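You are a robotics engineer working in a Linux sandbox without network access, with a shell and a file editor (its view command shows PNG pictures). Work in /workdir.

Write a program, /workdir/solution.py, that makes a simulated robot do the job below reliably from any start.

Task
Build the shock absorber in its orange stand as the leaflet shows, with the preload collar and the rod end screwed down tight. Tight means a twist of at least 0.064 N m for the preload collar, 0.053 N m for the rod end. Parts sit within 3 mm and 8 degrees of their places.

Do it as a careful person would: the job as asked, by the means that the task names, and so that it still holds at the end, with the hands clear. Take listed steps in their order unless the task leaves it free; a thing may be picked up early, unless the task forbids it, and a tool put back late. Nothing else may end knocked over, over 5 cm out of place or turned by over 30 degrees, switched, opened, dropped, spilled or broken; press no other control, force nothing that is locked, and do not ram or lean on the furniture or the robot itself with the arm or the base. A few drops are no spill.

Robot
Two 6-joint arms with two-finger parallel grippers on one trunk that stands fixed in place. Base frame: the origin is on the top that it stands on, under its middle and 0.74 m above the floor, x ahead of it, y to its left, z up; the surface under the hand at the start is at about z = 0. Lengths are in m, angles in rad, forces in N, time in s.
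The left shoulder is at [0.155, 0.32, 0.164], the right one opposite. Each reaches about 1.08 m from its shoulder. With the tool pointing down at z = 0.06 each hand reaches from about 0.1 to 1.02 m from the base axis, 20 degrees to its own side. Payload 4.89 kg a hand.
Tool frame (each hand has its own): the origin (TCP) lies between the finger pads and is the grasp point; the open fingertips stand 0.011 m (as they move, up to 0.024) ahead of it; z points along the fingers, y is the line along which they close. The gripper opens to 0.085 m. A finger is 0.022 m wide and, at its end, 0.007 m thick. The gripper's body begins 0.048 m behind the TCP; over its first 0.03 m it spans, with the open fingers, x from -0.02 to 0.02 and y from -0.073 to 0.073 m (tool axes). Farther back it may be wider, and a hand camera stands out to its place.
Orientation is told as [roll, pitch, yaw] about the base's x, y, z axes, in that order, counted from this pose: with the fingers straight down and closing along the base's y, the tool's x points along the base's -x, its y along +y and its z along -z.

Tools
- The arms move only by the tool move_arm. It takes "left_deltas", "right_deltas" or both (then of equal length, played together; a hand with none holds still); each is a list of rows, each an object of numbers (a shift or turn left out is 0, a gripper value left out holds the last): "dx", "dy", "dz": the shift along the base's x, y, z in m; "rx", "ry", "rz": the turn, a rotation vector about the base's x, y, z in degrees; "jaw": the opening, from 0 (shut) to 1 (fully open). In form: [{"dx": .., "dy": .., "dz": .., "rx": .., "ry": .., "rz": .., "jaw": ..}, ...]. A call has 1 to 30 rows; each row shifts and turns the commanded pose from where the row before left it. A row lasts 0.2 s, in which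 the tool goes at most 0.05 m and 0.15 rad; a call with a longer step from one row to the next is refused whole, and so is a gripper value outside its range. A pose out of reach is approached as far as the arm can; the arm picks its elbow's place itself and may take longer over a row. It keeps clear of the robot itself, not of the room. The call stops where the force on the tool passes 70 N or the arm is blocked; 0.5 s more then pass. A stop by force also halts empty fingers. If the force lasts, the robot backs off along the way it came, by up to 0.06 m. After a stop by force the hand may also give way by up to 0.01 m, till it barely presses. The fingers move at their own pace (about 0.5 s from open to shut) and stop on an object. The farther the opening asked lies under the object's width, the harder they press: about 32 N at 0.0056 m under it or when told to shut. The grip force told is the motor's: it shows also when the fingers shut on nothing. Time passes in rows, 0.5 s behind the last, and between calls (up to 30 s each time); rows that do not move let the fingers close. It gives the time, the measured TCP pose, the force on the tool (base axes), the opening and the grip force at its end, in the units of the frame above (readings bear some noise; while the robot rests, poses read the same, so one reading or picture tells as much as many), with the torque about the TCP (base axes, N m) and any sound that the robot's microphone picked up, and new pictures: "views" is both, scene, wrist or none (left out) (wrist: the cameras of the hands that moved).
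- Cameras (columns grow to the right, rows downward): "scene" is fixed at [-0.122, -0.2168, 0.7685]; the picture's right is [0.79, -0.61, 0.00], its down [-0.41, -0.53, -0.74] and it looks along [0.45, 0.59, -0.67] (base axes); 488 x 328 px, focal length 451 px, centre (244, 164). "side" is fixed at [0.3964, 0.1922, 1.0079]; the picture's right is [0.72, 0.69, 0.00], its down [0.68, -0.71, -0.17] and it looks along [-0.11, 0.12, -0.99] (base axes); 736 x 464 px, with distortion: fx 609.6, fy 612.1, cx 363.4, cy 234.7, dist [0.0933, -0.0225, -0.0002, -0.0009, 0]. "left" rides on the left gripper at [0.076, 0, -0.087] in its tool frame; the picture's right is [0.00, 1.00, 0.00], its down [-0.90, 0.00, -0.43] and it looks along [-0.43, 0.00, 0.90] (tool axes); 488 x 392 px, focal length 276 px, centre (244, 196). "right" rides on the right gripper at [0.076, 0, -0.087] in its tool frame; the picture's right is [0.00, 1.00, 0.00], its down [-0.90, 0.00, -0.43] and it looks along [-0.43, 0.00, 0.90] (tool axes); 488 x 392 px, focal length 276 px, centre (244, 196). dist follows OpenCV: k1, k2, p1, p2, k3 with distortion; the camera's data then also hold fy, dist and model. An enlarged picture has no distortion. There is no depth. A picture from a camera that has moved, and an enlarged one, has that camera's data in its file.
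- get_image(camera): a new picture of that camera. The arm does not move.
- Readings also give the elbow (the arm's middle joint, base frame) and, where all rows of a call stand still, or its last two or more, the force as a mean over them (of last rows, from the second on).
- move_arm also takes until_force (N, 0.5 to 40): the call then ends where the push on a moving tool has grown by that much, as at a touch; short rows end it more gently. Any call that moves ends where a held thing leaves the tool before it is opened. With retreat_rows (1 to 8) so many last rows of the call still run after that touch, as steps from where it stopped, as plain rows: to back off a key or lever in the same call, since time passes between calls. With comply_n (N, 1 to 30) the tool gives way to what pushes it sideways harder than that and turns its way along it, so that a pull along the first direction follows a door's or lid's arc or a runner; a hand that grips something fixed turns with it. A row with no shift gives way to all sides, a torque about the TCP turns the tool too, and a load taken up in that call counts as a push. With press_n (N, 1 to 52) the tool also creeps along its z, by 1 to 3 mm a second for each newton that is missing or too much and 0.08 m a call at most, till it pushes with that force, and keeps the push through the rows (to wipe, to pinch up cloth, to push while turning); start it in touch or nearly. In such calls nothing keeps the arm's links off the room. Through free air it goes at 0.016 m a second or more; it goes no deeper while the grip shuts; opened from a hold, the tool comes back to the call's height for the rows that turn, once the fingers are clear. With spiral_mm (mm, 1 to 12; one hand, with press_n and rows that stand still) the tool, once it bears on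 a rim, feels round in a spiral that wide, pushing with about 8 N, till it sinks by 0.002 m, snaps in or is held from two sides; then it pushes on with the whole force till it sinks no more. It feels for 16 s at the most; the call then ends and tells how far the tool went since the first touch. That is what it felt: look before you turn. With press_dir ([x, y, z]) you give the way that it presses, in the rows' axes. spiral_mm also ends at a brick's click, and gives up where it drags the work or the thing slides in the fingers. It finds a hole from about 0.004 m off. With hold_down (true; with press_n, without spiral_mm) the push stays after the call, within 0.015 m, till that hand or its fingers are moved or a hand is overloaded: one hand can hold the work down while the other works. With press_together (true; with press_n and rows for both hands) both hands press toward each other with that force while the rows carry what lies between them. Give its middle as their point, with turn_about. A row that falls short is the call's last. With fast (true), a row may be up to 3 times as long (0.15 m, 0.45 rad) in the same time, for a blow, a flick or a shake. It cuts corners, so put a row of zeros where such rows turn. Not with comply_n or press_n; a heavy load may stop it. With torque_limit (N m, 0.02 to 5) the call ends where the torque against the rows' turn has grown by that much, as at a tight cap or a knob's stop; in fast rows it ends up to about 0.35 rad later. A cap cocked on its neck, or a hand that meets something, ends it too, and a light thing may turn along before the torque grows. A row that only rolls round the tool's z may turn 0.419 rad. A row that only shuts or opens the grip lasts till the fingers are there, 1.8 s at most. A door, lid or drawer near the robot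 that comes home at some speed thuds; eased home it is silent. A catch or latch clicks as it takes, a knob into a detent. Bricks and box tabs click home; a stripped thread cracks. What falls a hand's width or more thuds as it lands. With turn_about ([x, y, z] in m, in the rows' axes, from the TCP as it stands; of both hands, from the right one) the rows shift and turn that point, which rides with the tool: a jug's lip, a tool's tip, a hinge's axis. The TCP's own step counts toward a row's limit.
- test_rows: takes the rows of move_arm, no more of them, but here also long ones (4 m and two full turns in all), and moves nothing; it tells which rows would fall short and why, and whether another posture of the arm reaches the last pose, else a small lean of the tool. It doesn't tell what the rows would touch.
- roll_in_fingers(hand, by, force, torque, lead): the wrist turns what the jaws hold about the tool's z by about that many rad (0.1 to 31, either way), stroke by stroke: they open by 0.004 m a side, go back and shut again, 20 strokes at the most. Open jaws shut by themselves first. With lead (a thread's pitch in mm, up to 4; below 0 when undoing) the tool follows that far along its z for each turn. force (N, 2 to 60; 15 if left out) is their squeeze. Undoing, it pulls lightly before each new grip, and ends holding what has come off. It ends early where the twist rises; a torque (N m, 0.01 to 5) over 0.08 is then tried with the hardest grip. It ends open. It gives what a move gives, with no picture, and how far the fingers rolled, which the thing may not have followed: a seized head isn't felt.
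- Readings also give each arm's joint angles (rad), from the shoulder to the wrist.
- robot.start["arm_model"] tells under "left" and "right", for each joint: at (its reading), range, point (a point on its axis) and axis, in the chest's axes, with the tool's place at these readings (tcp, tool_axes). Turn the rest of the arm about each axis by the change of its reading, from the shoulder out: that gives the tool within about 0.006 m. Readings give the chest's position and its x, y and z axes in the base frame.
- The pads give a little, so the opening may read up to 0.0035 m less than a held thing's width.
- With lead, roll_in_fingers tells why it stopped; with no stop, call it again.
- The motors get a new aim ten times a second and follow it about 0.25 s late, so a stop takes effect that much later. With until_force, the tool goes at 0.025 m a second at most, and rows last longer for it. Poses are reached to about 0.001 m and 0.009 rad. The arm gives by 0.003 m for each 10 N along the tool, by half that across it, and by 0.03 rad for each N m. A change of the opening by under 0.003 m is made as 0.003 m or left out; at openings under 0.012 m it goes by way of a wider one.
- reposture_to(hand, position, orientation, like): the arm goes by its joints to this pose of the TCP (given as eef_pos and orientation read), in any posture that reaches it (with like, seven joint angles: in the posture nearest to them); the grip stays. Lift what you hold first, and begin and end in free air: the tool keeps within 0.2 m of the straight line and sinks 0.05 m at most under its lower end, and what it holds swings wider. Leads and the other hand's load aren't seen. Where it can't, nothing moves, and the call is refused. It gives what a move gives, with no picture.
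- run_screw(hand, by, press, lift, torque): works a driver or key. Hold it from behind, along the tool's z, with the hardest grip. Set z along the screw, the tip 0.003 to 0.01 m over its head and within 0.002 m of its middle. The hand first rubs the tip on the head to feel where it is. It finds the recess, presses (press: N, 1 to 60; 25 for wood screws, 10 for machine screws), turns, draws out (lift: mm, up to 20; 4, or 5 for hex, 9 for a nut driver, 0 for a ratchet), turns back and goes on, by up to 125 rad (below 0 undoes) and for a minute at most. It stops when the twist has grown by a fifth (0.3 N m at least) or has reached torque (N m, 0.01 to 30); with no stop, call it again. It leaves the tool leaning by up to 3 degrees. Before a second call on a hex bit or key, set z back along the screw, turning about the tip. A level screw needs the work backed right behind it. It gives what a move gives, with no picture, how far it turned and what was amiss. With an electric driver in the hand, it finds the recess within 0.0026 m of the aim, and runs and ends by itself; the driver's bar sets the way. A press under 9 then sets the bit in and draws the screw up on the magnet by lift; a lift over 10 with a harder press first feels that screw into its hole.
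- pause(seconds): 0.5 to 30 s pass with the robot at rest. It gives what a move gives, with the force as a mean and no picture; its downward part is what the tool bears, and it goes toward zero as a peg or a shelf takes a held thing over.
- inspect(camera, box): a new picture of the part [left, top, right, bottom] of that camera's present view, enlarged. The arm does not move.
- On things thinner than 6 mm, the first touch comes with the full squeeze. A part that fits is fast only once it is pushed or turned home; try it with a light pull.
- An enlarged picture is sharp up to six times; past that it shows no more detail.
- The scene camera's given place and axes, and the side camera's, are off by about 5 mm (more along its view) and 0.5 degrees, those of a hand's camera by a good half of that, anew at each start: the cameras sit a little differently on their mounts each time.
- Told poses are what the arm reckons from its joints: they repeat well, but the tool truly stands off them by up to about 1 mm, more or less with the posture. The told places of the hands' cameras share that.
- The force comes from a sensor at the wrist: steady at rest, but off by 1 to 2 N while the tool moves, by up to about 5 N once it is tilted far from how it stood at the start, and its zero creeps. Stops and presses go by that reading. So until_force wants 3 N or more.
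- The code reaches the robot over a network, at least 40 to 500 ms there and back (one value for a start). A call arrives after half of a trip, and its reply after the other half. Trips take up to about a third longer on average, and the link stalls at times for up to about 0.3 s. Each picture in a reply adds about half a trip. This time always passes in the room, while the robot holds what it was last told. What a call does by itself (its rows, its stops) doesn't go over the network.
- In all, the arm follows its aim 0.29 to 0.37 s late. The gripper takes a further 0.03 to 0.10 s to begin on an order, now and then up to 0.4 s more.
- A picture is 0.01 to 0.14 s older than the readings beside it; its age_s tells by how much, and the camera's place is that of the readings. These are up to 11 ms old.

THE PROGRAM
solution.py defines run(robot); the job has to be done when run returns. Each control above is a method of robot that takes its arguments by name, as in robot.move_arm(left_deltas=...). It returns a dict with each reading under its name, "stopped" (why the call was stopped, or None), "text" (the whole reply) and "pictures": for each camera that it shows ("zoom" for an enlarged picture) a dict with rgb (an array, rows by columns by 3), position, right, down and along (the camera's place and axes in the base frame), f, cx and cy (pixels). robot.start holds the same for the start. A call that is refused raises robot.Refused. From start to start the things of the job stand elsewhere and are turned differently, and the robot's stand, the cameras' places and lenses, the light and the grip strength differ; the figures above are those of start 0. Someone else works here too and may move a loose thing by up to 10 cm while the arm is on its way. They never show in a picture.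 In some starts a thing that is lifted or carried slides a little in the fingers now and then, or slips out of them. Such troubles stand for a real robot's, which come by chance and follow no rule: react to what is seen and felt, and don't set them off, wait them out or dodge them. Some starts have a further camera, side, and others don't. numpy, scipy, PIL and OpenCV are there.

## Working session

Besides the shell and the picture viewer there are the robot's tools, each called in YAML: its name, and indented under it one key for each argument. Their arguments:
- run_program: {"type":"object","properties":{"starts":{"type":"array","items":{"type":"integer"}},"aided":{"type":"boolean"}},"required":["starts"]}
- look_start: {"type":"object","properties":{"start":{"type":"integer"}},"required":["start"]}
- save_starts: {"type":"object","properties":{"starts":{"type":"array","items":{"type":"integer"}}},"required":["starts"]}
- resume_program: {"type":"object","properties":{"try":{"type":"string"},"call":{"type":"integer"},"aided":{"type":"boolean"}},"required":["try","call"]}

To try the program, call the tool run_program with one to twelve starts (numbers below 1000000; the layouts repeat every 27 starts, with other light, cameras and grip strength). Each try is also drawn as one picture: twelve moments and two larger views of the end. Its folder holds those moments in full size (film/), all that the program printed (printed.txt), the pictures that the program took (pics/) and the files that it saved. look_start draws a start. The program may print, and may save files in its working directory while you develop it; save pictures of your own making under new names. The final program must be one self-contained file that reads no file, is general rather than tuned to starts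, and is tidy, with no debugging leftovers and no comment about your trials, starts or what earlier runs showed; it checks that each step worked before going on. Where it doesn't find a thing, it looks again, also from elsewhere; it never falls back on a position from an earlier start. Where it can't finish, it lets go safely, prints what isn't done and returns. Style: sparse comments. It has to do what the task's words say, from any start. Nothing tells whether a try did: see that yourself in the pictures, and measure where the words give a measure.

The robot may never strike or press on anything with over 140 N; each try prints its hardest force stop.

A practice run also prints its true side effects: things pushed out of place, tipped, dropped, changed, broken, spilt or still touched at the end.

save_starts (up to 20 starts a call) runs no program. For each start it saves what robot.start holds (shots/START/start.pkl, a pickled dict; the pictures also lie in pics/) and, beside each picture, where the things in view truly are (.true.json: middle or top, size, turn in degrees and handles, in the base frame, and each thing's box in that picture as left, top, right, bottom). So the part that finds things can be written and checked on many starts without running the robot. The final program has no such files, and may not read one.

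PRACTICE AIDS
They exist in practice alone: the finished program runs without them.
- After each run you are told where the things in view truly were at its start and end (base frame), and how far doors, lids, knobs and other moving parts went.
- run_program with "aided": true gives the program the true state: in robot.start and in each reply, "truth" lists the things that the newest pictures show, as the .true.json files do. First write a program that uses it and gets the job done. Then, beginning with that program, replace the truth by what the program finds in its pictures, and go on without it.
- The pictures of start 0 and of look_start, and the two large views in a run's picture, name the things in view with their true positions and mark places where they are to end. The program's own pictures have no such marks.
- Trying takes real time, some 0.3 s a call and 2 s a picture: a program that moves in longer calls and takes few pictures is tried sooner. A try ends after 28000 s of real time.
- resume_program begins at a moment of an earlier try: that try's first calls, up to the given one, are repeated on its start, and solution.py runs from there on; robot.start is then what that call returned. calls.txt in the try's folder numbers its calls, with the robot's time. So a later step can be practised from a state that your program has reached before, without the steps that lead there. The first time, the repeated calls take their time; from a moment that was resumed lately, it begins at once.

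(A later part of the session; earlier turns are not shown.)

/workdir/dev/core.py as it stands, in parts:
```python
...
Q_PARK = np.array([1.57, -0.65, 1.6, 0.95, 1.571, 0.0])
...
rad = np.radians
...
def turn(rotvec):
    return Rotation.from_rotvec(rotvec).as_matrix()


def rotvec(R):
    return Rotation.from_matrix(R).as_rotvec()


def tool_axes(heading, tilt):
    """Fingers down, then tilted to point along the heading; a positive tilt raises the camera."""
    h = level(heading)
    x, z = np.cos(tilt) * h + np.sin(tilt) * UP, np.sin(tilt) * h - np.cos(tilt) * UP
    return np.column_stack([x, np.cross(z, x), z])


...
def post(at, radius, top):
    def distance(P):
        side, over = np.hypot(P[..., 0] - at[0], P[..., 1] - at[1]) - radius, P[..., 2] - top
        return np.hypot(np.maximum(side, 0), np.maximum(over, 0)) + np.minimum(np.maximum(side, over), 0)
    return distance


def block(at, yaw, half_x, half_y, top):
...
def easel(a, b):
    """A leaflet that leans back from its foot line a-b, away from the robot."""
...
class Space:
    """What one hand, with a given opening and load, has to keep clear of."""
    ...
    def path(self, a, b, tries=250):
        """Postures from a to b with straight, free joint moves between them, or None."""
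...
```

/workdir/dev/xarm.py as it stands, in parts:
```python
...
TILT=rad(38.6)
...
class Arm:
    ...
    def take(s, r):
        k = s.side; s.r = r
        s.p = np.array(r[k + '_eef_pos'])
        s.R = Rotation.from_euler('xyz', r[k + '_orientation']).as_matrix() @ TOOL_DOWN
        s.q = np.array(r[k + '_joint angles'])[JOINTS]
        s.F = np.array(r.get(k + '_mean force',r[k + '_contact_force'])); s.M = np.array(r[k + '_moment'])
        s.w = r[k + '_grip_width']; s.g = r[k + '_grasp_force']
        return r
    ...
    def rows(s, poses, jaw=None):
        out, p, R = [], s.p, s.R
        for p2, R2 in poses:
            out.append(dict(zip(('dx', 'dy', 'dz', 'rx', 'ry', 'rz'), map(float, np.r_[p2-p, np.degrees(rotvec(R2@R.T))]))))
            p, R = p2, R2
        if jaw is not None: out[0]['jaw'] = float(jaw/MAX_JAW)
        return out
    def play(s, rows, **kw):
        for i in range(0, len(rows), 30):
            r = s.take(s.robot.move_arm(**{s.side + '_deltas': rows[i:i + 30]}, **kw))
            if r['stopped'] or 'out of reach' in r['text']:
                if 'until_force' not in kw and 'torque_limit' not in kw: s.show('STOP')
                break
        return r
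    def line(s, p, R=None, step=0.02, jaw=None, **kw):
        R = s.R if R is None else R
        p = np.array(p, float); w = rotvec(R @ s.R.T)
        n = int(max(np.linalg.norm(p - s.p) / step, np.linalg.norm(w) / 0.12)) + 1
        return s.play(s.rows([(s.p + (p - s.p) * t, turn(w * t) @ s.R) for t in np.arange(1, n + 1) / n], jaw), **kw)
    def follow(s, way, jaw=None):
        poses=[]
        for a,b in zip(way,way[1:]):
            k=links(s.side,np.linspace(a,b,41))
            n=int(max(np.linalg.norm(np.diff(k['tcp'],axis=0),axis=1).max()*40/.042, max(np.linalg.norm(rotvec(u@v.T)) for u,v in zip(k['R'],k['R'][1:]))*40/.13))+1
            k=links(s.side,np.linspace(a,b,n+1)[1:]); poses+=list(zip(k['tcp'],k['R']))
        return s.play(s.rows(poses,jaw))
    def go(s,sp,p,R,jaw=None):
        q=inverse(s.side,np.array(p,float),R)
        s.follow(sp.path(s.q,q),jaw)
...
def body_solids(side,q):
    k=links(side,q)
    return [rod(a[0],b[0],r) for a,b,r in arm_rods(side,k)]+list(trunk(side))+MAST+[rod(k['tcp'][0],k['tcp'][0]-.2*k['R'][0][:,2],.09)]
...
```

```bash
cd /workdir/dev; python3 - <<'E'
s=open('xarm.py').read()
s=s.replace("out, p, R = [], s.p, s.R\n","out, p, R = [], s.cp, s.cR\n")
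s=s.replace("""            r = s.take(s.robot.move_arm(**{s.side + '_deltas': rows[i:i + 30]}, **kw))
            if r['stopped'] or 'out of reach' in r['text']:
""","""            r = s.take(s.robot.move_arm(**{s.side + '_deltas': rows[i:i + 30]}, **kw))
            for x in rows[i:i+30]:
                s.cp=s.cp+[x.get(k,0) for k in ('dx','dy','dz')]; s.cR=turn(rad([x.get(k,0) for k in ('rx','ry','rz')]))@s.cR
            if r['stopped'] or 'out of reach' in r['text']:
                s.cp,s.cR=s.p,s.R
""")
s=s.replace("""        R = s.R if R is None else R
        p = np.array(p, float); w = rotvec(R @ s.R.T)
        n = int(max(np.linalg.norm(p - s.p) / step, np.linalg.norm(w) / 0.12)) + 1
        return s.play(s.rows([(s.p + (p - s.p) * t, turn(w * t) @ s.R)""","""        R = s.cR if R is None else R
        p = np.array(p, float); w = rotvec(R @ s.cR.T)
        n = int(max(np.linalg.norm(p - s.cp) / step, np.linalg.norm(w) / 0.12)) + 1
        return s.play(s.rows([(s.cp + (p - s.cp) * t, turn(w * t) @ s.cR)""")
open('xarm.py','w').write(s)
E
cat > e4.py <<'E'
def run(robot):
    L,Rr=Arm(robot,'left'),Arm(robot,'right')
    S=np.array([.3,-.13,0])
    sol=[post(S,.03,.135),easel(np.array([.51,-.17,0]),np.array([.53,.26,0])),easel(np.array([.52,-.6,0]),np.array([.52,-1.1,0])),block(S+[1.4,0,0],0,1,3,.2)]
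    sp=Space('right',.085,sol,body_solids('left',L.q))
    Rr.follow(sp.path(Rr.q,Q_PARK))
    sp=Space('left',.04,sol,body_solids('right',Rr.q))
    R=tool_axes(rad(-110),TILT)
    p=np.array([.3,-.13,.2])
    L.go(sp,p,R,jaw=.03)
    def rep(tag): print('%-12s'%tag,'cmd',((L.cp-p)*1e3).round(1),'err',((L.p-L.cp)*1e3).round(1),np.degrees(rotvec(L.R@L.cR.T)).round(2))
    rep('go')
    for i in range(2): L.play([{}]); rep('zero')
    for i in range(10): L.play([{'dx':.0002}]); rep('x+.2')
    for i in range(6): L.play([{'dy':.0003}]); rep('y+.3')
    rng=np.random.default_rng(0)
    for i in range(6):
        L.line(p+rng.normal(0,.002,3)); rep('jump'); L.play([{}]*3); rep(' wait')
    for i in range(6):
        t=p+np.r_[rng.normal(0,.0003,2),0]
        L.play(L.rows([(t+[0,0,.004],R),(t+[0,0,.002],R),(t,R),(t,R),(t,R)])); rep('hop')
    for i in range(8):
        L.line(L.cp+[0,0,-.003],step=.0011); rep('down')
    for i in range(3):
        L.line(L.cp+[0,0,-.003],step=.0011,until_force=4); rep('downF')
E
cat core.py xarm.py e4.py > ../solution.py
```

```text
(no output)
```

run_program:
  starts: [18]

```text
start 18: the program ran to its end; ended at 61 s after 49 calls; force stops 0; side effects: none; picture: runs/008_start18/film.png
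truly, at the start (base frame, m): short spring middle [0.194, 0.008, 0.009], turned 167.0 degrees; spring coupler middle [0.198, -0.14, 0.007], turned -76.0 degrees; bump stop middle [0.33, 0.047, 0.007], turned -139.0 degrees; long spring middle [0.451, -0.238, 0.023], turned -110.0 degrees; spring seat middle [0.335, -0.404, 0.006], turned -38.0 degrees; preload collar middle [0.281, -0.256, 0.006], turned 68.0 degrees; rod end middle [0.393, -0.149, 0.005], turned 29.0 degrees; shock body middle [0.3, -0.13, 0.075], turned -90.0 degrees; leaflet middle [0.618, 0.044, 0.133], turned -93.0 degrees; gearbox cover middle [0.375, -0.578, 0.016], turned -87.0 degrees; peg stand middle [0.36, -0.32, 0.009], turned -90.0 degrees; skate bearing middle [0.276, -0.538, 0.017], turned -90.0 degrees; leaflet middle [0.619, -0.82, 0.133], turned -90.0 degrees
truly, at the end (base frame, m): short spring middle [0.194, 0.008, 0.009], turned 167.0 degrees; spring coupler middle [0.198, -0.14, 0.007], turned -76.0 degrees; bump stop middle [0.33, 0.047, 0.007], turned -139.0 degrees; long spring middle [0.451, -0.238, 0.023], turned -110.0 degrees; spring seat middle [0.335, -0.404, 0.006], turned -38.0 degrees; preload collar middle [0.281, -0.256, 0.006], turned 68.0 degrees; rod end middle [0.393, -0.149, 0.005], turned 29.0 degrees; shock body middle [0.3, -0.13, 0.075], turned -90.0 degrees; peg stand middle [0.36, -0.32, 0.009], turned -90.0 degrees; leaflet middle [0.618, 0.044, 0.133], turned -93.0 degrees; skate bearing middle [0.276, -0.538, 0.017], turned -90.0 degrees; skate bearing middle [0.234, -0.538, 0.017], turned -90.0 degrees
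] [-0.05 -0.08 -0.03]
y+.3         cmd [ 2.   0.9 -0. ] err [0.2 0.2 0.5] [-0.05 -0.08 -0.03]
y+.3         cmd [ 2.   1.2 -0. ] err [ 0.2 -0.1  0.4] [-0.05 -0.08 -0.03]
y+.3         cmd [ 2.   1.5 -0. ] err [ 0.2 -0.4  0.5] [-0.05 -0.08 -0.03]
y+.3         cmd [ 2.   1.8 -0. ] err [-0.2 -0.   0.4] [-0.05 -0.08 -0.03]
jump         cmd [ 0.3 -0.3  1.3] err [ 0.2 -0.   0. ] [-0.05 -0.08 -0.03]
 wait        cmd [ 0.3 -0.3  1.3] err [ 0.2 -0.   0.1] [-0.05 -0.08 -0.03]
jump         cmd [ 0.2 -1.1  0.7] err [ 0.3 -0.4 -0.4] [ 0.08 -0.08 -0.06]
 wait        cmd [ 0.2 -1.1  0.7] err [ 0.3 -0.3 -0.3] [-0.05 -0.08 -0.03]
jump         cmd [ 2.6  1.9 -1.4] err [ 0.5 -0.2 -0.4] [-0.03 -0.04 -0.18]
 wait        cmd [ 2.6  1.9 -1.4] err [ 0.6 -0.2 -0.4] [-0.05 -0.08 -0.03]
jump         cmd [-2.5 -1.2  0.1] err [0.1 0.2 0.4] [ 0.03 -0.2   0.04]
 wait        cmd [-2.5 -1.2  0.1] err [0.  0.2 0.3] [-0.05 -0.08 -0.03]
jump         cmd [-4.7 -0.4 -2.5] err [ 0.6 -0.5  0.6] [-0.05 -0.08 -0.03]
 wait        cmd [-4.7 -0.4 -2.5] err [ 0.6 -0.5  0.6] [-0.05 -0.08 -0.03]
jump         cmd [-1.5 -1.1 -0.6] err [ 0.3 -0.  -0.1] [-0.05 -0.08 -0.03]
 wait        cmd [-1.5 -1.1 -0.6] err [ 0.3  0.1 -0.1] [-0.05 -0.08 -0.03]
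hop          cmd [0.1 0.3 0. ] err [ 0.1 -0.1  0.3] [-0.05 -0.08 -0.03]
hop          cmd [-0.   0.4  0. ] err [ 0.3 -0.2  0.3] [-0.05 -0.08 -0.03]
hop          cmd [-0.2  0.1  0. ] err [0.5 0.1 0.3] [-0.05 -0.08 -0.03]
hop          cmd [0.3 0.  0. ] err [0.1 0.2 0.4] [-0.05 -0.08 -0.03]
hop          cmd [-0.2 -0.3  0. ] err [ 0.1 -0.3 -0.1] [-0.05 -0.08 -0.03]
hop          cmd [-0.1  0.1  0. ] err [ 0.2 -0.6  0. ] [-0.05 -0.08 -0.03]
down         cmd [-0.1  0.1 -3. ] err [ 0.2 -0.5 -0.1] [-0.05 -0.08 -0.03]
down         cmd [-0.1  0.1 -6. ] err [ 0.4 -0.4 -0.3] [-0.05 -0.08 -0.03]
down         cmd [-0.1  0.1 -9. ] err [ 0.4 -0.3  0.4] [-0.05 -0.08 -0.03]
down         cmd [ -0.1   0.1 -12. ] err [ 0.4 -0.4  0.4] [-0.05 -0.08 -0.03]
down         cmd [ -0.1   0.1 -15. ] err [ 0.5 -0.6  0.1] [-0.05 -0.08 -0.03]
down         cmd [ -0.1   0.1 -18. ] err [ 0.5 -0.6  0. ] [-0.05 -0.08 -0.03]
down         cmd [ -0.1   0.1 -21. ] err [ 0.4 -0.4 -0.2] [-0.05 -0.08 -0.03]
down         cmd [ -0.1   0.1 -24. ] err [ 0.3 -0.4  0.3] [-0.05 -0.08 -0.03]
downF        cmd [ -0.1   0.1 -27. ] err [ 0.3 -0.5  0.3] [-0.05 -0.08 -0.03]
downF        cmd [ -0.1   0.1 -30. ] err [ 0.4 -0.7 -0.2] [-0.05 -0.08 -0.03]
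downF        cmd [ -0.1   0.1 -33. ] err [ 0.2 -0.3 -0.1] [-0.05 -0.08 -0.03]
```

```bash
cd /workdir; ls; ls dev; cat dev/core.py
```

```text
dev
feas.py
last.sh
lay.py
m.png
m2.png
mont.py
pics
runs
shots
solution.py
start0
summ.py
summ.txt
core.py
e1.py
e2.py
e3.py
e4.py
kin0.py
meas.py
tri.py
xarm.py
"""Builds the shock absorber in its stand with one working arm and its hand camera."""
import cv2
import numpy as np
from scipy import ndimage, optimize
from scipy.spatial.transform import Rotation

UP = np.array([0.0, 0.0, 1.0])
TOOL_DOWN = np.diag([-1.0, 1.0, -1.0])
SIGN = {'left': 1.0, 'right': -1.0}
JOINTS = [0, 1, 3, 4, 5, 6]
Q_LOW = np.array([-2.93, -1.62, 0.22, -1.1, 0.22, -2.93])
Q_HIGH = np.array([2.93, 1.9, 2.8, 4.7, 2.92, 2.93])
Q_PARK = np.array([1.57, -0.65, 1.6, 0.95, 1.571, 0.0])
Q_WEIGHT = np.array([1.0, 1.0, 0.8, 0.4, 0.4, 0.2])
MAX_JAW = 0.085
rad = np.radians


class Trouble(Exception):
    """A step did not work."""


def unit(v):
    return v / np.linalg.norm(v, axis=-1, keepdims=True)


def level(angle):
    return np.array([np.cos(angle), np.sin(angle), 0.0])


def wrap(angle):
    return (angle + np.pi) % (2 * np.pi) - np.pi


def turn(rotvec):
    return Rotation.from_rotvec(rotvec).as_matrix()


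def rotvec(R):
    return Rotation.from_matrix(R).as_rotvec()


def tool_axes(heading, tilt):
    """Fingers down, then tilted to point along the heading; a positive tilt raises the camera."""
    h = level(heading)
    x, z = np.cos(tilt) * h + np.sin(tilt) * UP, np.sin(tilt) * h - np.cos(tilt) * UP
    return np.column_stack([x, np.cross(z, x), z])


# ---------------------------------------------------------------- kinematics

def shoulder(side):
    return np.array([0.06, SIGN[side] * 0.42, 0.164])


def links(side, Q):
    """Joint places and axes for an array of postures."""
    s, q = SIGN[side], np.atleast_2d(Q).T[..., None]
    zero = 0 * q[0]
    out = np.hstack([np.cos(q[0]), -s * np.sin(q[0]), zero])
    inward = np.hstack([-np.sin(q[0]), -s * np.cos(q[0]), zero])

    def lean(a):
        return np.sin(a) * out + np.cos(a) * UP

    upper, fore, pitch = lean(q[1]), lean(q[1] + q[2]), q[1] + q[2] - q[3]
    elbow = shoulder(side) + 0.425 * upper
    wrist = elbow + 0.392 * fore
    neck = lean(pitch + np.pi / 2)
    z = -lean(pitch) * np.sin(q[4]) + inward * np.cos(q[4])
    x = -np.cos(q[5]) * neck + s * np.sin(q[5]) * np.cross(z, neck)
    return dict(out=out, inward=inward, upper=upper, fore=fore, elbow=elbow, wrist=wrist, neck=neck,
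                tcp=wrist + 0.134 * inward + 0.1 * neck + 0.242 * z, R=np.stack([x, np.cross(z, x), z], -1))


def forward(side, q):
    k = links(side, q)
    return k['tcp'][0], k['R'][0]


def inverse(side, p, R):
    """The elbow-up posture for a tool pose, or None."""
    s, z = SIGN[side], R[:, 2]
    w = p - 0.242 * z - shoulder(side)
    reach = np.hypot(w[0], w[1])
    if reach < 0.165:
        return None
    a = np.arctan2(w[1], w[0]) + s * np.arcsin(0.134 / reach)
    out, inward = level(a), level(a - s * np.pi / 2)
    pitch = np.arctan2(-z @ out, -z[2])
    neck = np.cos(pitch) * out - np.sin(pitch) * UP
    u, v = w @ out - 0.1 * np.cos(pitch), w[2] + 0.1 * np.sin(pitch)
    c = (u * u + v * v - 0.425 ** 2 - 0.392 ** 2) / (2 * 0.425 * 0.392)
    if abs(c) > 1:
        return None
    bend = np.arccos(c)
    lift = np.arctan2(u, v) - np.arctan2(0.392 * np.sin(bend), 0.425 + 0.392 * c)
    roll = np.arctan2(s * R[:, 0] @ np.cross(z, neck), -R[:, 0] @ neck)
    q = np.array([wrap(-s * a), lift, bend, lift + bend - pitch, np.arccos(z @ inward), roll])
    return q if np.all(q > Q_LOW) and np.all(q < Q_HIGH) else None


def finger_tip(jaw):
    """How far the fingertips stand ahead of the TCP."""
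    return np.sqrt(0.0575 ** 2 - (jaw / 2 - 0.0066) ** 2) - 0.0339


def hand_balls(jaw):
    """Balls (x, y, z, radius) that cover the hand, in the tool frame; the fingertips come first."""
    tip, half, balls = finger_tip(jaw), jaw / 2, []
    for s in (-1, 1):
        balls += [(x, s * (half + 0.0035), tip - z, 0.0038) for x in (-0.008, -0.003, 0.003, 0.008)
                  for z in (0.003, 0.008, 0.014)]
    for s in (-1, 1):
        balls += [(x, s * (half + 0.0068), tip - z, 0.0072) for x in (-0.0045, 0.0045)
                  for z in (0.013, 0.02, 0.027, 0.034)]
        knuckle, outer = np.array([half + 0.008, tip - 0.046]), np.array([half + 0.027, tip - 0.05])
        crank = np.array([0.054 + 0.4 * min(half, 0.026), -0.062 - 0.5 * half])
        for a, b, x in ((knuckle, np.array([0.013, -0.075]), 0.011), (outer, crank, 0.006)):
            balls += [(u, s * y, z, 0.0105) for y, z in np.linspace(a, b, 4) for u in (-x, x)]
        balls += [(0, s * 0.02, -0.07, 0.024), (0, s * 0.035, -0.085, 0.022)]
        balls += [(-0.044, s * 0.007, z, 0.018) for z in (-0.094, -0.111)]
    balls += [(0, 0, -0.07, 0.025), (0.081, 0, -0.098, 0.02), (0.06, 0, -0.108, 0.009), (0.045, 0, -0.114, 0.009)]
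    balls += [(0, 0, z, 0.044) for z in (-0.115, -0.145, -0.18)]
    return np.array(balls)


FINGERTIP_BALLS = 24
HAND_BULK = np.array([(0, 0, 0.005, 0.03), (0, 0.04, -0.02, 0.035), (0, -0.04, -0.02, 0.035), (0, 0.04, -0.07, 0.035),
                      (0, -0.04, -0.07, 0.035), (0.081, 0, -0.098, 0.022), (-0.044, 0, -0.102, 0.028),
                      (0, 0, -0.12, 0.045), (0, 0, -0.18, 0.045), (0, 0, -0.242, 0.052)])


def arm_rods(side, k):
    """The arm's links as (from, to, radius), shoulder first."""
    s, i = shoulder(side), k['inward']
    neck = k['wrist'] + 0.134 * i
    head = neck + 0.1 * k['neck']
    return [(s + 0 * i, s + 0.155 * i, 0.067), (s + 0.138 * i, k['elbow'] + 0.138 * i, 0.054),
            (k['elbow'] + 0.01 * i, k['elbow'] + 0.155 * i, 0.064),
            (k['elbow'] + 0.007 * i, k['wrist'] + 0.007 * i, 0.045), (k['wrist'] - 0.015 * i, neck, 0.047),
            (neck - 0.02 * k['neck'], head, 0.047), (head - 0.02 * k['R'][..., 2], head + 0.06 * k['R'][..., 2], 0.047)]


def in_base(k, points):
    return k['tcp'][:, None] + np.einsum('nij,mj->nmi', k['R'], points)


# ---------------------------------------------------------------- solids, as distance functions

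def rod(a, b, radius):
    a, b = np.asarray(a, float), np.asarray(b, float)
    ab = b - a

    def distance(P):
        t = np.clip(((P - a) * ab).sum(-1) / ((ab * ab).sum(-1) + 1e-12), 0, 1)
        return np.linalg.norm(P - a - t[..., None] * ab, axis=-1) - radius
    return distance


def post(at, radius, top):
    def distance(P):
        side, over = np.hypot(P[..., 0] - at[0], P[..., 1] - at[1]) - radius, P[..., 2] - top
        return np.hypot(np.maximum(side, 0), np.maximum(over, 0)) + np.minimum(np.maximum(side, over), 0)
    return distance


def block(at, yaw, half_x, half_y, top):
    axes = np.array([level(yaw), level(yaw + np.pi / 2), UP])

    def distance(P):
        d = np.abs((P - [at[0], at[1], 0]) @ axes.T) - [half_x, half_y, top]
        return np.linalg.norm(np.maximum(d, 0), axis=-1) + np.minimum(d.max(-1), 0)
    return distance


def easel(a, b):
    """A leaflet that leans back from its foot line a-b, away from the robot."""
    along = unit(b - a)
    back = np.array([along[1], -along[0], 0.0]) * np.sign(along[1])
    face = -0.887 * back + 0.462 * UP

    def distance(P):
        d = P - (a + b) / 2
        return np.maximum.reduce([d @ face, d[..., 2] - 0.268, np.abs(d @ along) - np.linalg.norm(b - a) / 2])
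    return distance


def trunk(side):
    return post(shoulder(side), 0.066, 0.235), post(shoulder(side), 0.076, 0.03)


MAST = [post((-0.008, 0), 0.055, 0.1), block((-0.022, 0), 0, 0.093, 0.03, 0.125),
        rod((-0.008, 0, 0.11), (-0.165, 0, 0.8), 0.024), rod((-0.17, 0, 0.8), (-0.17, 0, 0.95), 0.1)]


class Space:
    """What one hand, with a given opening and load, has to keep clear of."""

    def __init__(self, side, jaw, solids, robot_solids, load=None):
        self.side, self.solids, self.robot_solids = side, solids, robot_solids
        self.hand = hand_balls(jaw)
        if load is not None:
            self.hand = np.vstack([self.hand, load])

    def room(self, Q, tips=0.012, hand=0.012, floor=0.012):
        """Distance to spare beyond the margins, for each posture."""
        k = links(self.side, Q)
        rods = arm_rods(self.side, k)
        arm = np.concatenate([np.linspace(a, b, n, axis=1) for (a, b, _), n in zip(rods, (4, 9, 4, 10, 4, 4, 3))], 1)
        arm_r = np.repeat([r for _, _, r in rods], (4, 9, 4, 10, 4, 4, 3))
        P = np.concatenate([in_base(k, self.hand[:, :3]), arm], 1)
        size = np.r_[self.hand[:, 3], arm_r]
        margin = np.r_[np.full(len(self.hand), hand), np.full(len(arm_r), 0.015)]
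        margin[:FINGERTIP_BALLS] = tips
        room = np.minimum.reduce([s(P) for s in self.solids]) - margin
        margin[:FINGERTIP_BALLS] = floor
        room = (np.minimum(room, P[..., 2] - margin) - size).min(1)

        bulk = in_base(k, HAND_BULK[:, :3])
        P, size = np.concatenate([bulk, arm], 1), np.r_[HAND_BULK[:, 3], arm_r]
        room = np.minimum(room, (np.minimum.reduce([s(P) for s in self.robot_solids]) - size).min(1) - 0.012)

        P, size = np.concatenate([bulk, arm[:, -11:]], 1), np.r_[HAND_BULK[:, 3], arm_r[-11:]]
        own = list(trunk(self.side)) + [rod(a[:, None], b[:, None], r) for a, b, r in rods[:2]]
        room = np.minimum(room, (np.minimum.reduce([s(P) for s in own]) - size).min(1) - 0.012)
        fore = rod(rods[3][0][:, None], rods[3][1][:, None], rods[3][2])
        return np.minimum(room, (fore(bulk[:, :-1]) - HAND_BULK[:-1, 3]).min(1) - 0.008)

    def room_along(self, poses, **margins):
        """The least room over a run of tool poses; -1 where the arm cannot follow them."""
        Q = []
        for p, R in poses:
            Q.append(inverse(self.side, p, R))
            if Q[-1] is None or len(Q) > 1 and np.abs(Q[-1] - Q[-2]).max() > 1.0:
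                return -1.0
        return self.room(np.array(Q), **margins).min()

    def passes(self, a, b, slack):
        Q = np.linspace(a, b, int(np.abs((b - a) * Q_WEIGHT).sum() / 0.02) + 2)
        k = links(self.side, Q)
        head = ((k['wrist'] + 0.1 * k['neck'] - shoulder(self.side)) * k['out']).sum(1)
        if np.abs(head).min() < 0.07 or head.min() * head.max() < 0:
            return False
        return self.room(Q[::5]).min() > slack and self.room(Q).min() > slack

    def path(self, a, b, tries=250):
        """Postures from a to b with straight, free joint moves between them, or None."""
        slack = min(0.0, self.room(np.array([a, b])).min() - 0.001)
        if self.passes(a, b, slack):
            return [a, b]
        ends = [forward(self.side, q) for q in (a, b)]
        for height in (0.1, 0.16, 0.22, 0.3, 0.4):
            way = [inverse(self.side, np.r_[p[:2], max(p[2], height)], R) for p, R in ends]
            way = [a] + [q for q in way if q is not None] + [b]
            if all(self.passes(u, v, slack) for u, v in zip(way, way[1:])):
                return self.shorten(way, slack)
        rng = np.random.default_rng(0)
        trees = [[(a, [a])], [(b, [b])]]
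        for n in range(tries):
            mine, other = trees[n % 2], trees[1 - n % 2]
            aim = np.clip(a + (b - a) * rng.random() + rng.normal(0, 0.5, 6), Q_LOW, Q_HIGH)
            q, way = min(mine, key=lambda t: np.abs((t[0] - aim) * Q_WEIGHT).sum())
            aim = q + (aim - q) * min(1, rng.uniform(0.2, 1.0) / np.abs((aim - q) * Q_WEIGHT).sum())
            if not self.passes(q, aim, slack):
                continue
            mine.append((aim, way + [aim]))
            q, rest = min(other, key=lambda t: np.abs((t[0] - aim) * Q_WEIGHT).sum())
            if self.passes(aim, q, slack):
                way = way + [aim] + rest[::-1]
                return self.shorten(way[::-1] if n % 2 else way, slack)
        return None

    def shorten(self, way, slack):
        out, i = [way[0]], 0
        while i < len(way) - 1:
            i = next(j for j in range(len(way) - 1, i, -1) if j == i + 1 or self.passes(way[i], way[j], slack))
            out.append(way[i])
        return out
```

```bash
cd /workdir; cat dev/xarm.py; cat dev/e4.py; cat lay.py; cat feas.py; cat mont.py; cat last.sh
```

```text
import pickle
from PIL import Image
np.set_printoptions(precision=4, suppress=True, linewidth=200)
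CAM_AT = np.array([0.076, 0.0, -0.087])
TILT=rad(38.6)
def save(name, c):
    Image.fromarray(c['rgb']).save(name + '.png')
    pickle.dump(c, open(name + '.pkl', 'wb'))
def project(c, P):
    d = np.asarray(P, float) - c['position']
    z = d @ c['along']
    return np.stack([c['cx'] + c['f'] * (d @ c['right']) / z, c['cy'] + c['f'] * (d @ c['down']) / z], -1)
class Arm:
    def __init__(s, robot, side):
        s.robot, s.side = robot, side
        s.take(robot.start); s.cp,s.cR=s.p,s.R
    def take(s, r):
        k = s.side; s.r = r
        s.p = np.array(r[k + '_eef_pos'])
        s.R = Rotation.from_euler('xyz', r[k + '_orientation']).as_matrix() @ TOOL_DOWN
        s.q = np.array(r[k + '_joint angles'])[JOINTS]
        s.F = np.array(r.get(k + '_mean force',r[k + '_contact_force'])); s.M = np.array(r[k + '_moment'])
        s.w = r[k + '_grip_width']; s.g = r[k + '_grasp_force']
        return r
    def note(s):
        return [x for x in s.r['text'].split('\n') if not x.startswith(('left_','right_','chest','t:','left joints','right joints'))]
    def show(s,tag=''):
        print(tag,'t',s.r['t'],'p',s.p,'F',s.F,'M',s.M,'w',s.w,'g',s.g,s.r['stopped'] or '',s.note() or '')
    def rows(s, poses, jaw=None):
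        out, p, R = [], s.cp, s.cR
        for p2, R2 in poses:
            out.append(dict(zip(('dx', 'dy', 'dz', 'rx', 'ry', 'rz'), map(float, np.r_[p2-p, np.degrees(rotvec(R2@R.T))]))))
            p, R = p2, R2
        if jaw is not None: out[0]['jaw'] = float(jaw/MAX_JAW)
        return out
    def play(s, rows, **kw):
        for i in range(0, len(rows), 30):
            r = s.take(s.robot.move_arm(**{s.side + '_deltas': rows[i:i + 30]}, **kw))
            for x in rows[i:i+30]:
                s.cp=s.cp+[x.get(k,0) for k in ('dx','dy','dz')]; s.cR=turn(rad([x.get(k,0) for k in ('rx','ry','rz')]))@s.cR
            if r['stopped'] or 'out of reach' in r['text']:
                s.cp,s.cR=s.p,s.R
                if 'until_force' not in kw and 'torque_limit' not in kw: s.show('STOP')
                break
        return r
    def line(s, p, R=None, step=0.02, jaw=None, **kw):
        R = s.cR if R is None else R
        p = np.array(p, float); w = rotvec(R @ s.cR.T)
        n = int(max(np.linalg.norm(p - s.cp) / step, np.linalg.norm(w) / 0.12)) + 1
        return s.play(s.rows([(s.cp + (p - s.cp) * t, turn(w * t) @ s.cR) for t in np.arange(1, n + 1) / n], jaw), **kw)
    def follow(s, way, jaw=None):
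        poses=[]
        for a,b in zip(way,way[1:]):
            k=links(s.side,np.linspace(a,b,41))
            n=int(max(np.linalg.norm(np.diff(k['tcp'],axis=0),axis=1).max()*40/.042, max(np.linalg.norm(rotvec(u@v.T)) for u,v in zip(k['R'],k['R'][1:]))*40/.13))+1
            k=links(s.side,np.linspace(a,b,n+1)[1:]); poses+=list(zip(k['tcp'],k['R']))
        return s.play(s.rows(poses,jaw))
    def go(s,sp,p,R,jaw=None):
        q=inverse(s.side,np.array(p,float),R)
        s.follow(sp.path(s.q,q),jaw)
    def jaw(s, w):
        return s.play([{'jaw': float(w / MAX_JAW)}])
    def cam(a):
        al = np.array([-0.43, 0, 0.903]); dn = np.array([-0.903, 0, -0.43])
        return dict(position=a.p + a.R @ CAM_AT, right=a.R[:, 1], down=a.R @ dn, along=a.R @ al, f=276., cx=244., cy=196.)
    def zoom(a, P, k=6.0):
        u, v = project(a.cam(), P)
        w, h = 244 / k, 196 / k
        u = np.clip(u, w, 488 - w); v = np.clip(v, h, 392 - h)
        return a.robot.inspect(camera=a.side, box=[float(x) for x in (u - w, v - h, u + w, v + h)])['pictures']['zoom']
def body_solids(side,q):
    k=links(side,q)
    return [rod(a[0],b[0],r) for a,b,r in arm_rods(side,k)]+list(trunk(side))+MAST+[rod(k['tcp'][0],k['tcp'][0]-.2*k['R'][0][:,2],.09)]
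def corner(w): return np.array([-.011,0,finger_tip(w)])
def run(robot):
    L,Rr=Arm(robot,'left'),Arm(robot,'right')
    S=np.array([.3,-.13,0])
    sol=[post(S,.03,.135),easel(np.array([.51,-.17,0]),np.array([.53,.26,0])),easel(np.array([.52,-.6,0]),np.array([.52,-1.1,0])),block(S+[1.4,0,0],0,1,3,.2)]
    sp=Space('right',.085,sol,body_solids('left',L.q))
    Rr.follow(sp.path(Rr.q,Q_PARK))
    sp=Space('left',.04,sol,body_solids('right',Rr.q))
    R=tool_axes(rad(-110),TILT)
    p=np.array([.3,-.13,.2])
    L.go(sp,p,R,jaw=.03)
    def rep(tag): print('%-12s'%tag,'cmd',((L.cp-p)*1e3).round(1),'err',((L.p-L.cp)*1e3).round(1),np.degrees(rotvec(L.R@L.cR.T)).round(2))
    rep('go')
    for i in range(2): L.play([{}]); rep('zero')
    for i in range(10): L.play([{'dx':.0002}]); rep('x+.2')
    for i in range(6): L.play([{'dy':.0003}]); rep('y+.3')
    rng=np.random.default_rng(0)
    for i in range(6):
        L.line(p+rng.normal(0,.002,3)); rep('jump'); L.play([{}]*3); rep(' wait')
    for i in range(6):
        t=p+np.r_[rng.normal(0,.0003,2),0]
        L.play(L.rows([(t+[0,0,.004],R),(t+[0,0,.002],R),(t,R),(t,R),(t,R)])); rep('hop')
    for i in range(8):
        L.line(L.cp+[0,0,-.003],step=.0011); rep('down')
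    for i in range(3):
        L.line(L.cp+[0,0,-.003],step=.0011,until_force=4); rep('downF')
import json,glob,os,numpy as np,cv2
def layout(s):
    th={}
    for s2 in (s,s+27,s+54):
        for f in glob.glob(f'shots/{s2}/pics/*.true.json'):
            for t in json.load(open(f))['things']:
                n=t['name']
                if n=='leaflet' and abs(t['yaw']+90)<.1 and t['centre'][0] in(0.619,0.569) and t['centre'][1]<-0.3: n='leaflet2'
                th[n]=t
    return th
COL={'short spring':(0,220,220),'long spring':(255,80,0),'preload collar':(0,0,255),'spring coupler':(255,255,255),'bump stop':(0,200,0),'spring seat':(0,0,0),'rod end':(255,0,255)}
if __name__=='__main__':
    S=400; W,H=int(1.2*S),int(.72*S)
    M=np.full((H*7,W*4,3),120,np.uint8)
    for s in range(27):
        th=layout(s); im=np.full((H,W,3),120,np.uint8)
        P=lambda x,y:(int((0.65-y)*S),int((0.66-x)*S))
        def box(c,sx,sy,yaw,col):
            a=np.radians(yaw);u=np.array([np.cos(a),np.sin(a)]);v=np.array([-u[1],u[0]])
            cv2.polylines(im,[np.array([P(*(np.array(c[:2])+i*sx/2*u+j*sy/2*v)) for i,j in((1,1),(1,-1),(-1,-1),(-1,1))])],True,col,1)
        for y in(.42,-.42): cv2.circle(im,P(.06,y),int(.075*S),(200,200,200),1)
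        cv2.circle(im,P(0,0),int(.05*S),(50,50,50),1)
        for n,t in th.items():
            if n in COL: cv2.circle(im,P(*t['centre'][:2]),int(t['size'][0]/2*S)+1,COL[n],-1)
            elif n=='shock body': box(t['centre'],.062,.076,0,(0,128,255))
            else: box(t['centre'],t['size'][0],t['size'][1],t['yaw'],(0,128,255) if 'peg' in n else (220,220,220))
        if 'rod end' in th:
            t=th['rod end'];a=np.radians(t['yaw']);c=np.array(t['centre'][:2])
        cv2.putText(im,str(s),(5,20),0,.7,(255,255,255),2); cv2.rectangle(im,(0,0),(W,H),(0,0,0),1)
        M[(s//4)*H:(s//4+1)*H,(s%4)*W:(s%4+1)*W]=im
    cv2.imwrite('m.png',M)
import sys,time; sys.path.insert(0,'dev')
from core import *
from lay import layout
SZ={'short spring':(.0135,.018),'long spring':(.0135,.046),'preload collar':(.015,.0125),'spring coupler':(.014,.013),'bump stop':(.0065,.013),'spring seat':(.014,.012),'rod end':(.013,.012)}
ORDER=['preload collar','short spring','spring coupler','bump stop','long spring','spring seat']
TOP=[.04,.052,.066,.076,.105,.118,.13]
def world(s):
    th=layout(s)
    if 'shock body' in th: S=np.array(th['shock body']['centre'])*[1,1,0]
    else: S=np.array(th['peg stand']['centre'])*[1,1,0]+[-.06,.19,0]
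    base=[block(S,0,.031,.038,.007),block(S,0,.02,.02,.037),post(S,.012,.092),post(S,.002,.135),block(S+[.06,-.19,0],0,.02,.02,.017),
      block(S+[1.4,0,0],0,1,3,.2),block(S+[1.45,0,0],0,1,3,2),block(S+[0,-.83,0],0,.12,.48,.05),easel(S+[.22,-.48,0],S+[.22,-.9,0])]
    L=th.get('leaflet',dict(centre=S+[.31,.1,0],yaw=-90))
    a=rad(L['yaw']); c=np.array(L['centre'])*[1,1,0]-.0965*level(a+np.pi/2)
    base.append(easel(c-.21*level(a),c+.21*level(a)))
    return th,S,base
def parked(side):
    k=links(side,Q_PARK)
    return [rod(a[0],b[0],r) for a,b,r in arm_rods(side,k)]+list(trunk(side))+MAST+[rod(k['tcp'][0],k['tcp'][0]-.2*k['R'][0][:,2],.09)]
TILT=rad(38.6)
if __name__=='__main__':
  for s in range(27):
    th,S,base=world(s)
    print('==',s,S)
    for i,n in enumerate(ORDER):
        if n not in th: continue
        P=np.array(th[n]['centre'])*[1,1,0]
        sol=base+[post(th[m]['centre'],*SZ[m]) for m in ORDER[i+1:]+['rod end'] if m in th]+[post(S,.015,TOP[i])]
        line='   %-15s'%n
        for side in SIGN:
            jaw=2*SZ[n][0]+.008
            sp=Space(side,jaw,sol,parked('left' if side=='right' else 'right'))
            o=''
            for h in range(-180,180,10):
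                R=tool_axes(rad(h),TILT); p=P+[0,0,.001 if n!='long spring' else .02]-R@[-.011,0,finger_tip(jaw-.008)]
                r=sp.room_along([(p+z*UP,R) for z in (0,.01,.02,.03,.05)],tips=.001,hand=.003,floor=-.01)
                o+='#' if r>0 else '.' if r==-1 else 'x'
            line+=' '+side[0]+':'+o
        far='left' if S[1]<0 else 'right'
        if '#' not in line.split(far[0]+':')[-1][:36]: print(line,'NONE' if '#' not in line else '')
import sys
from PIL import Image
# usage: mont.py out cols scale files...   (suffix @180 rotates)
out,cols,sc=sys.argv[1],int(sys.argv[2]),float(sys.argv[3])
ims=[]
for f in sys.argv[4:]:
    rot=0
    if '@' in f: f,rot=f.split('@'); rot=int(rot)
    im=Image.open(f).convert('RGB').rotate(rot,expand=True)
    ims.append(im.resize((int(im.width*sc),int(im.height*sc)),Image.LANCZOS))
w=max(i.width for i in ims);h=max(i.height for i in ims)
M=Image.new('RGB',(w*cols,h*((len(ims)+cols-1)//cols)))
for k,i in enumerate(ims): M.paste(i,((k%cols)*w,(k//cols)*h))
M.save(out)
#!/bin/bash
ls -d /workdir/runs/* | tail -${1:-1} | head -1
```

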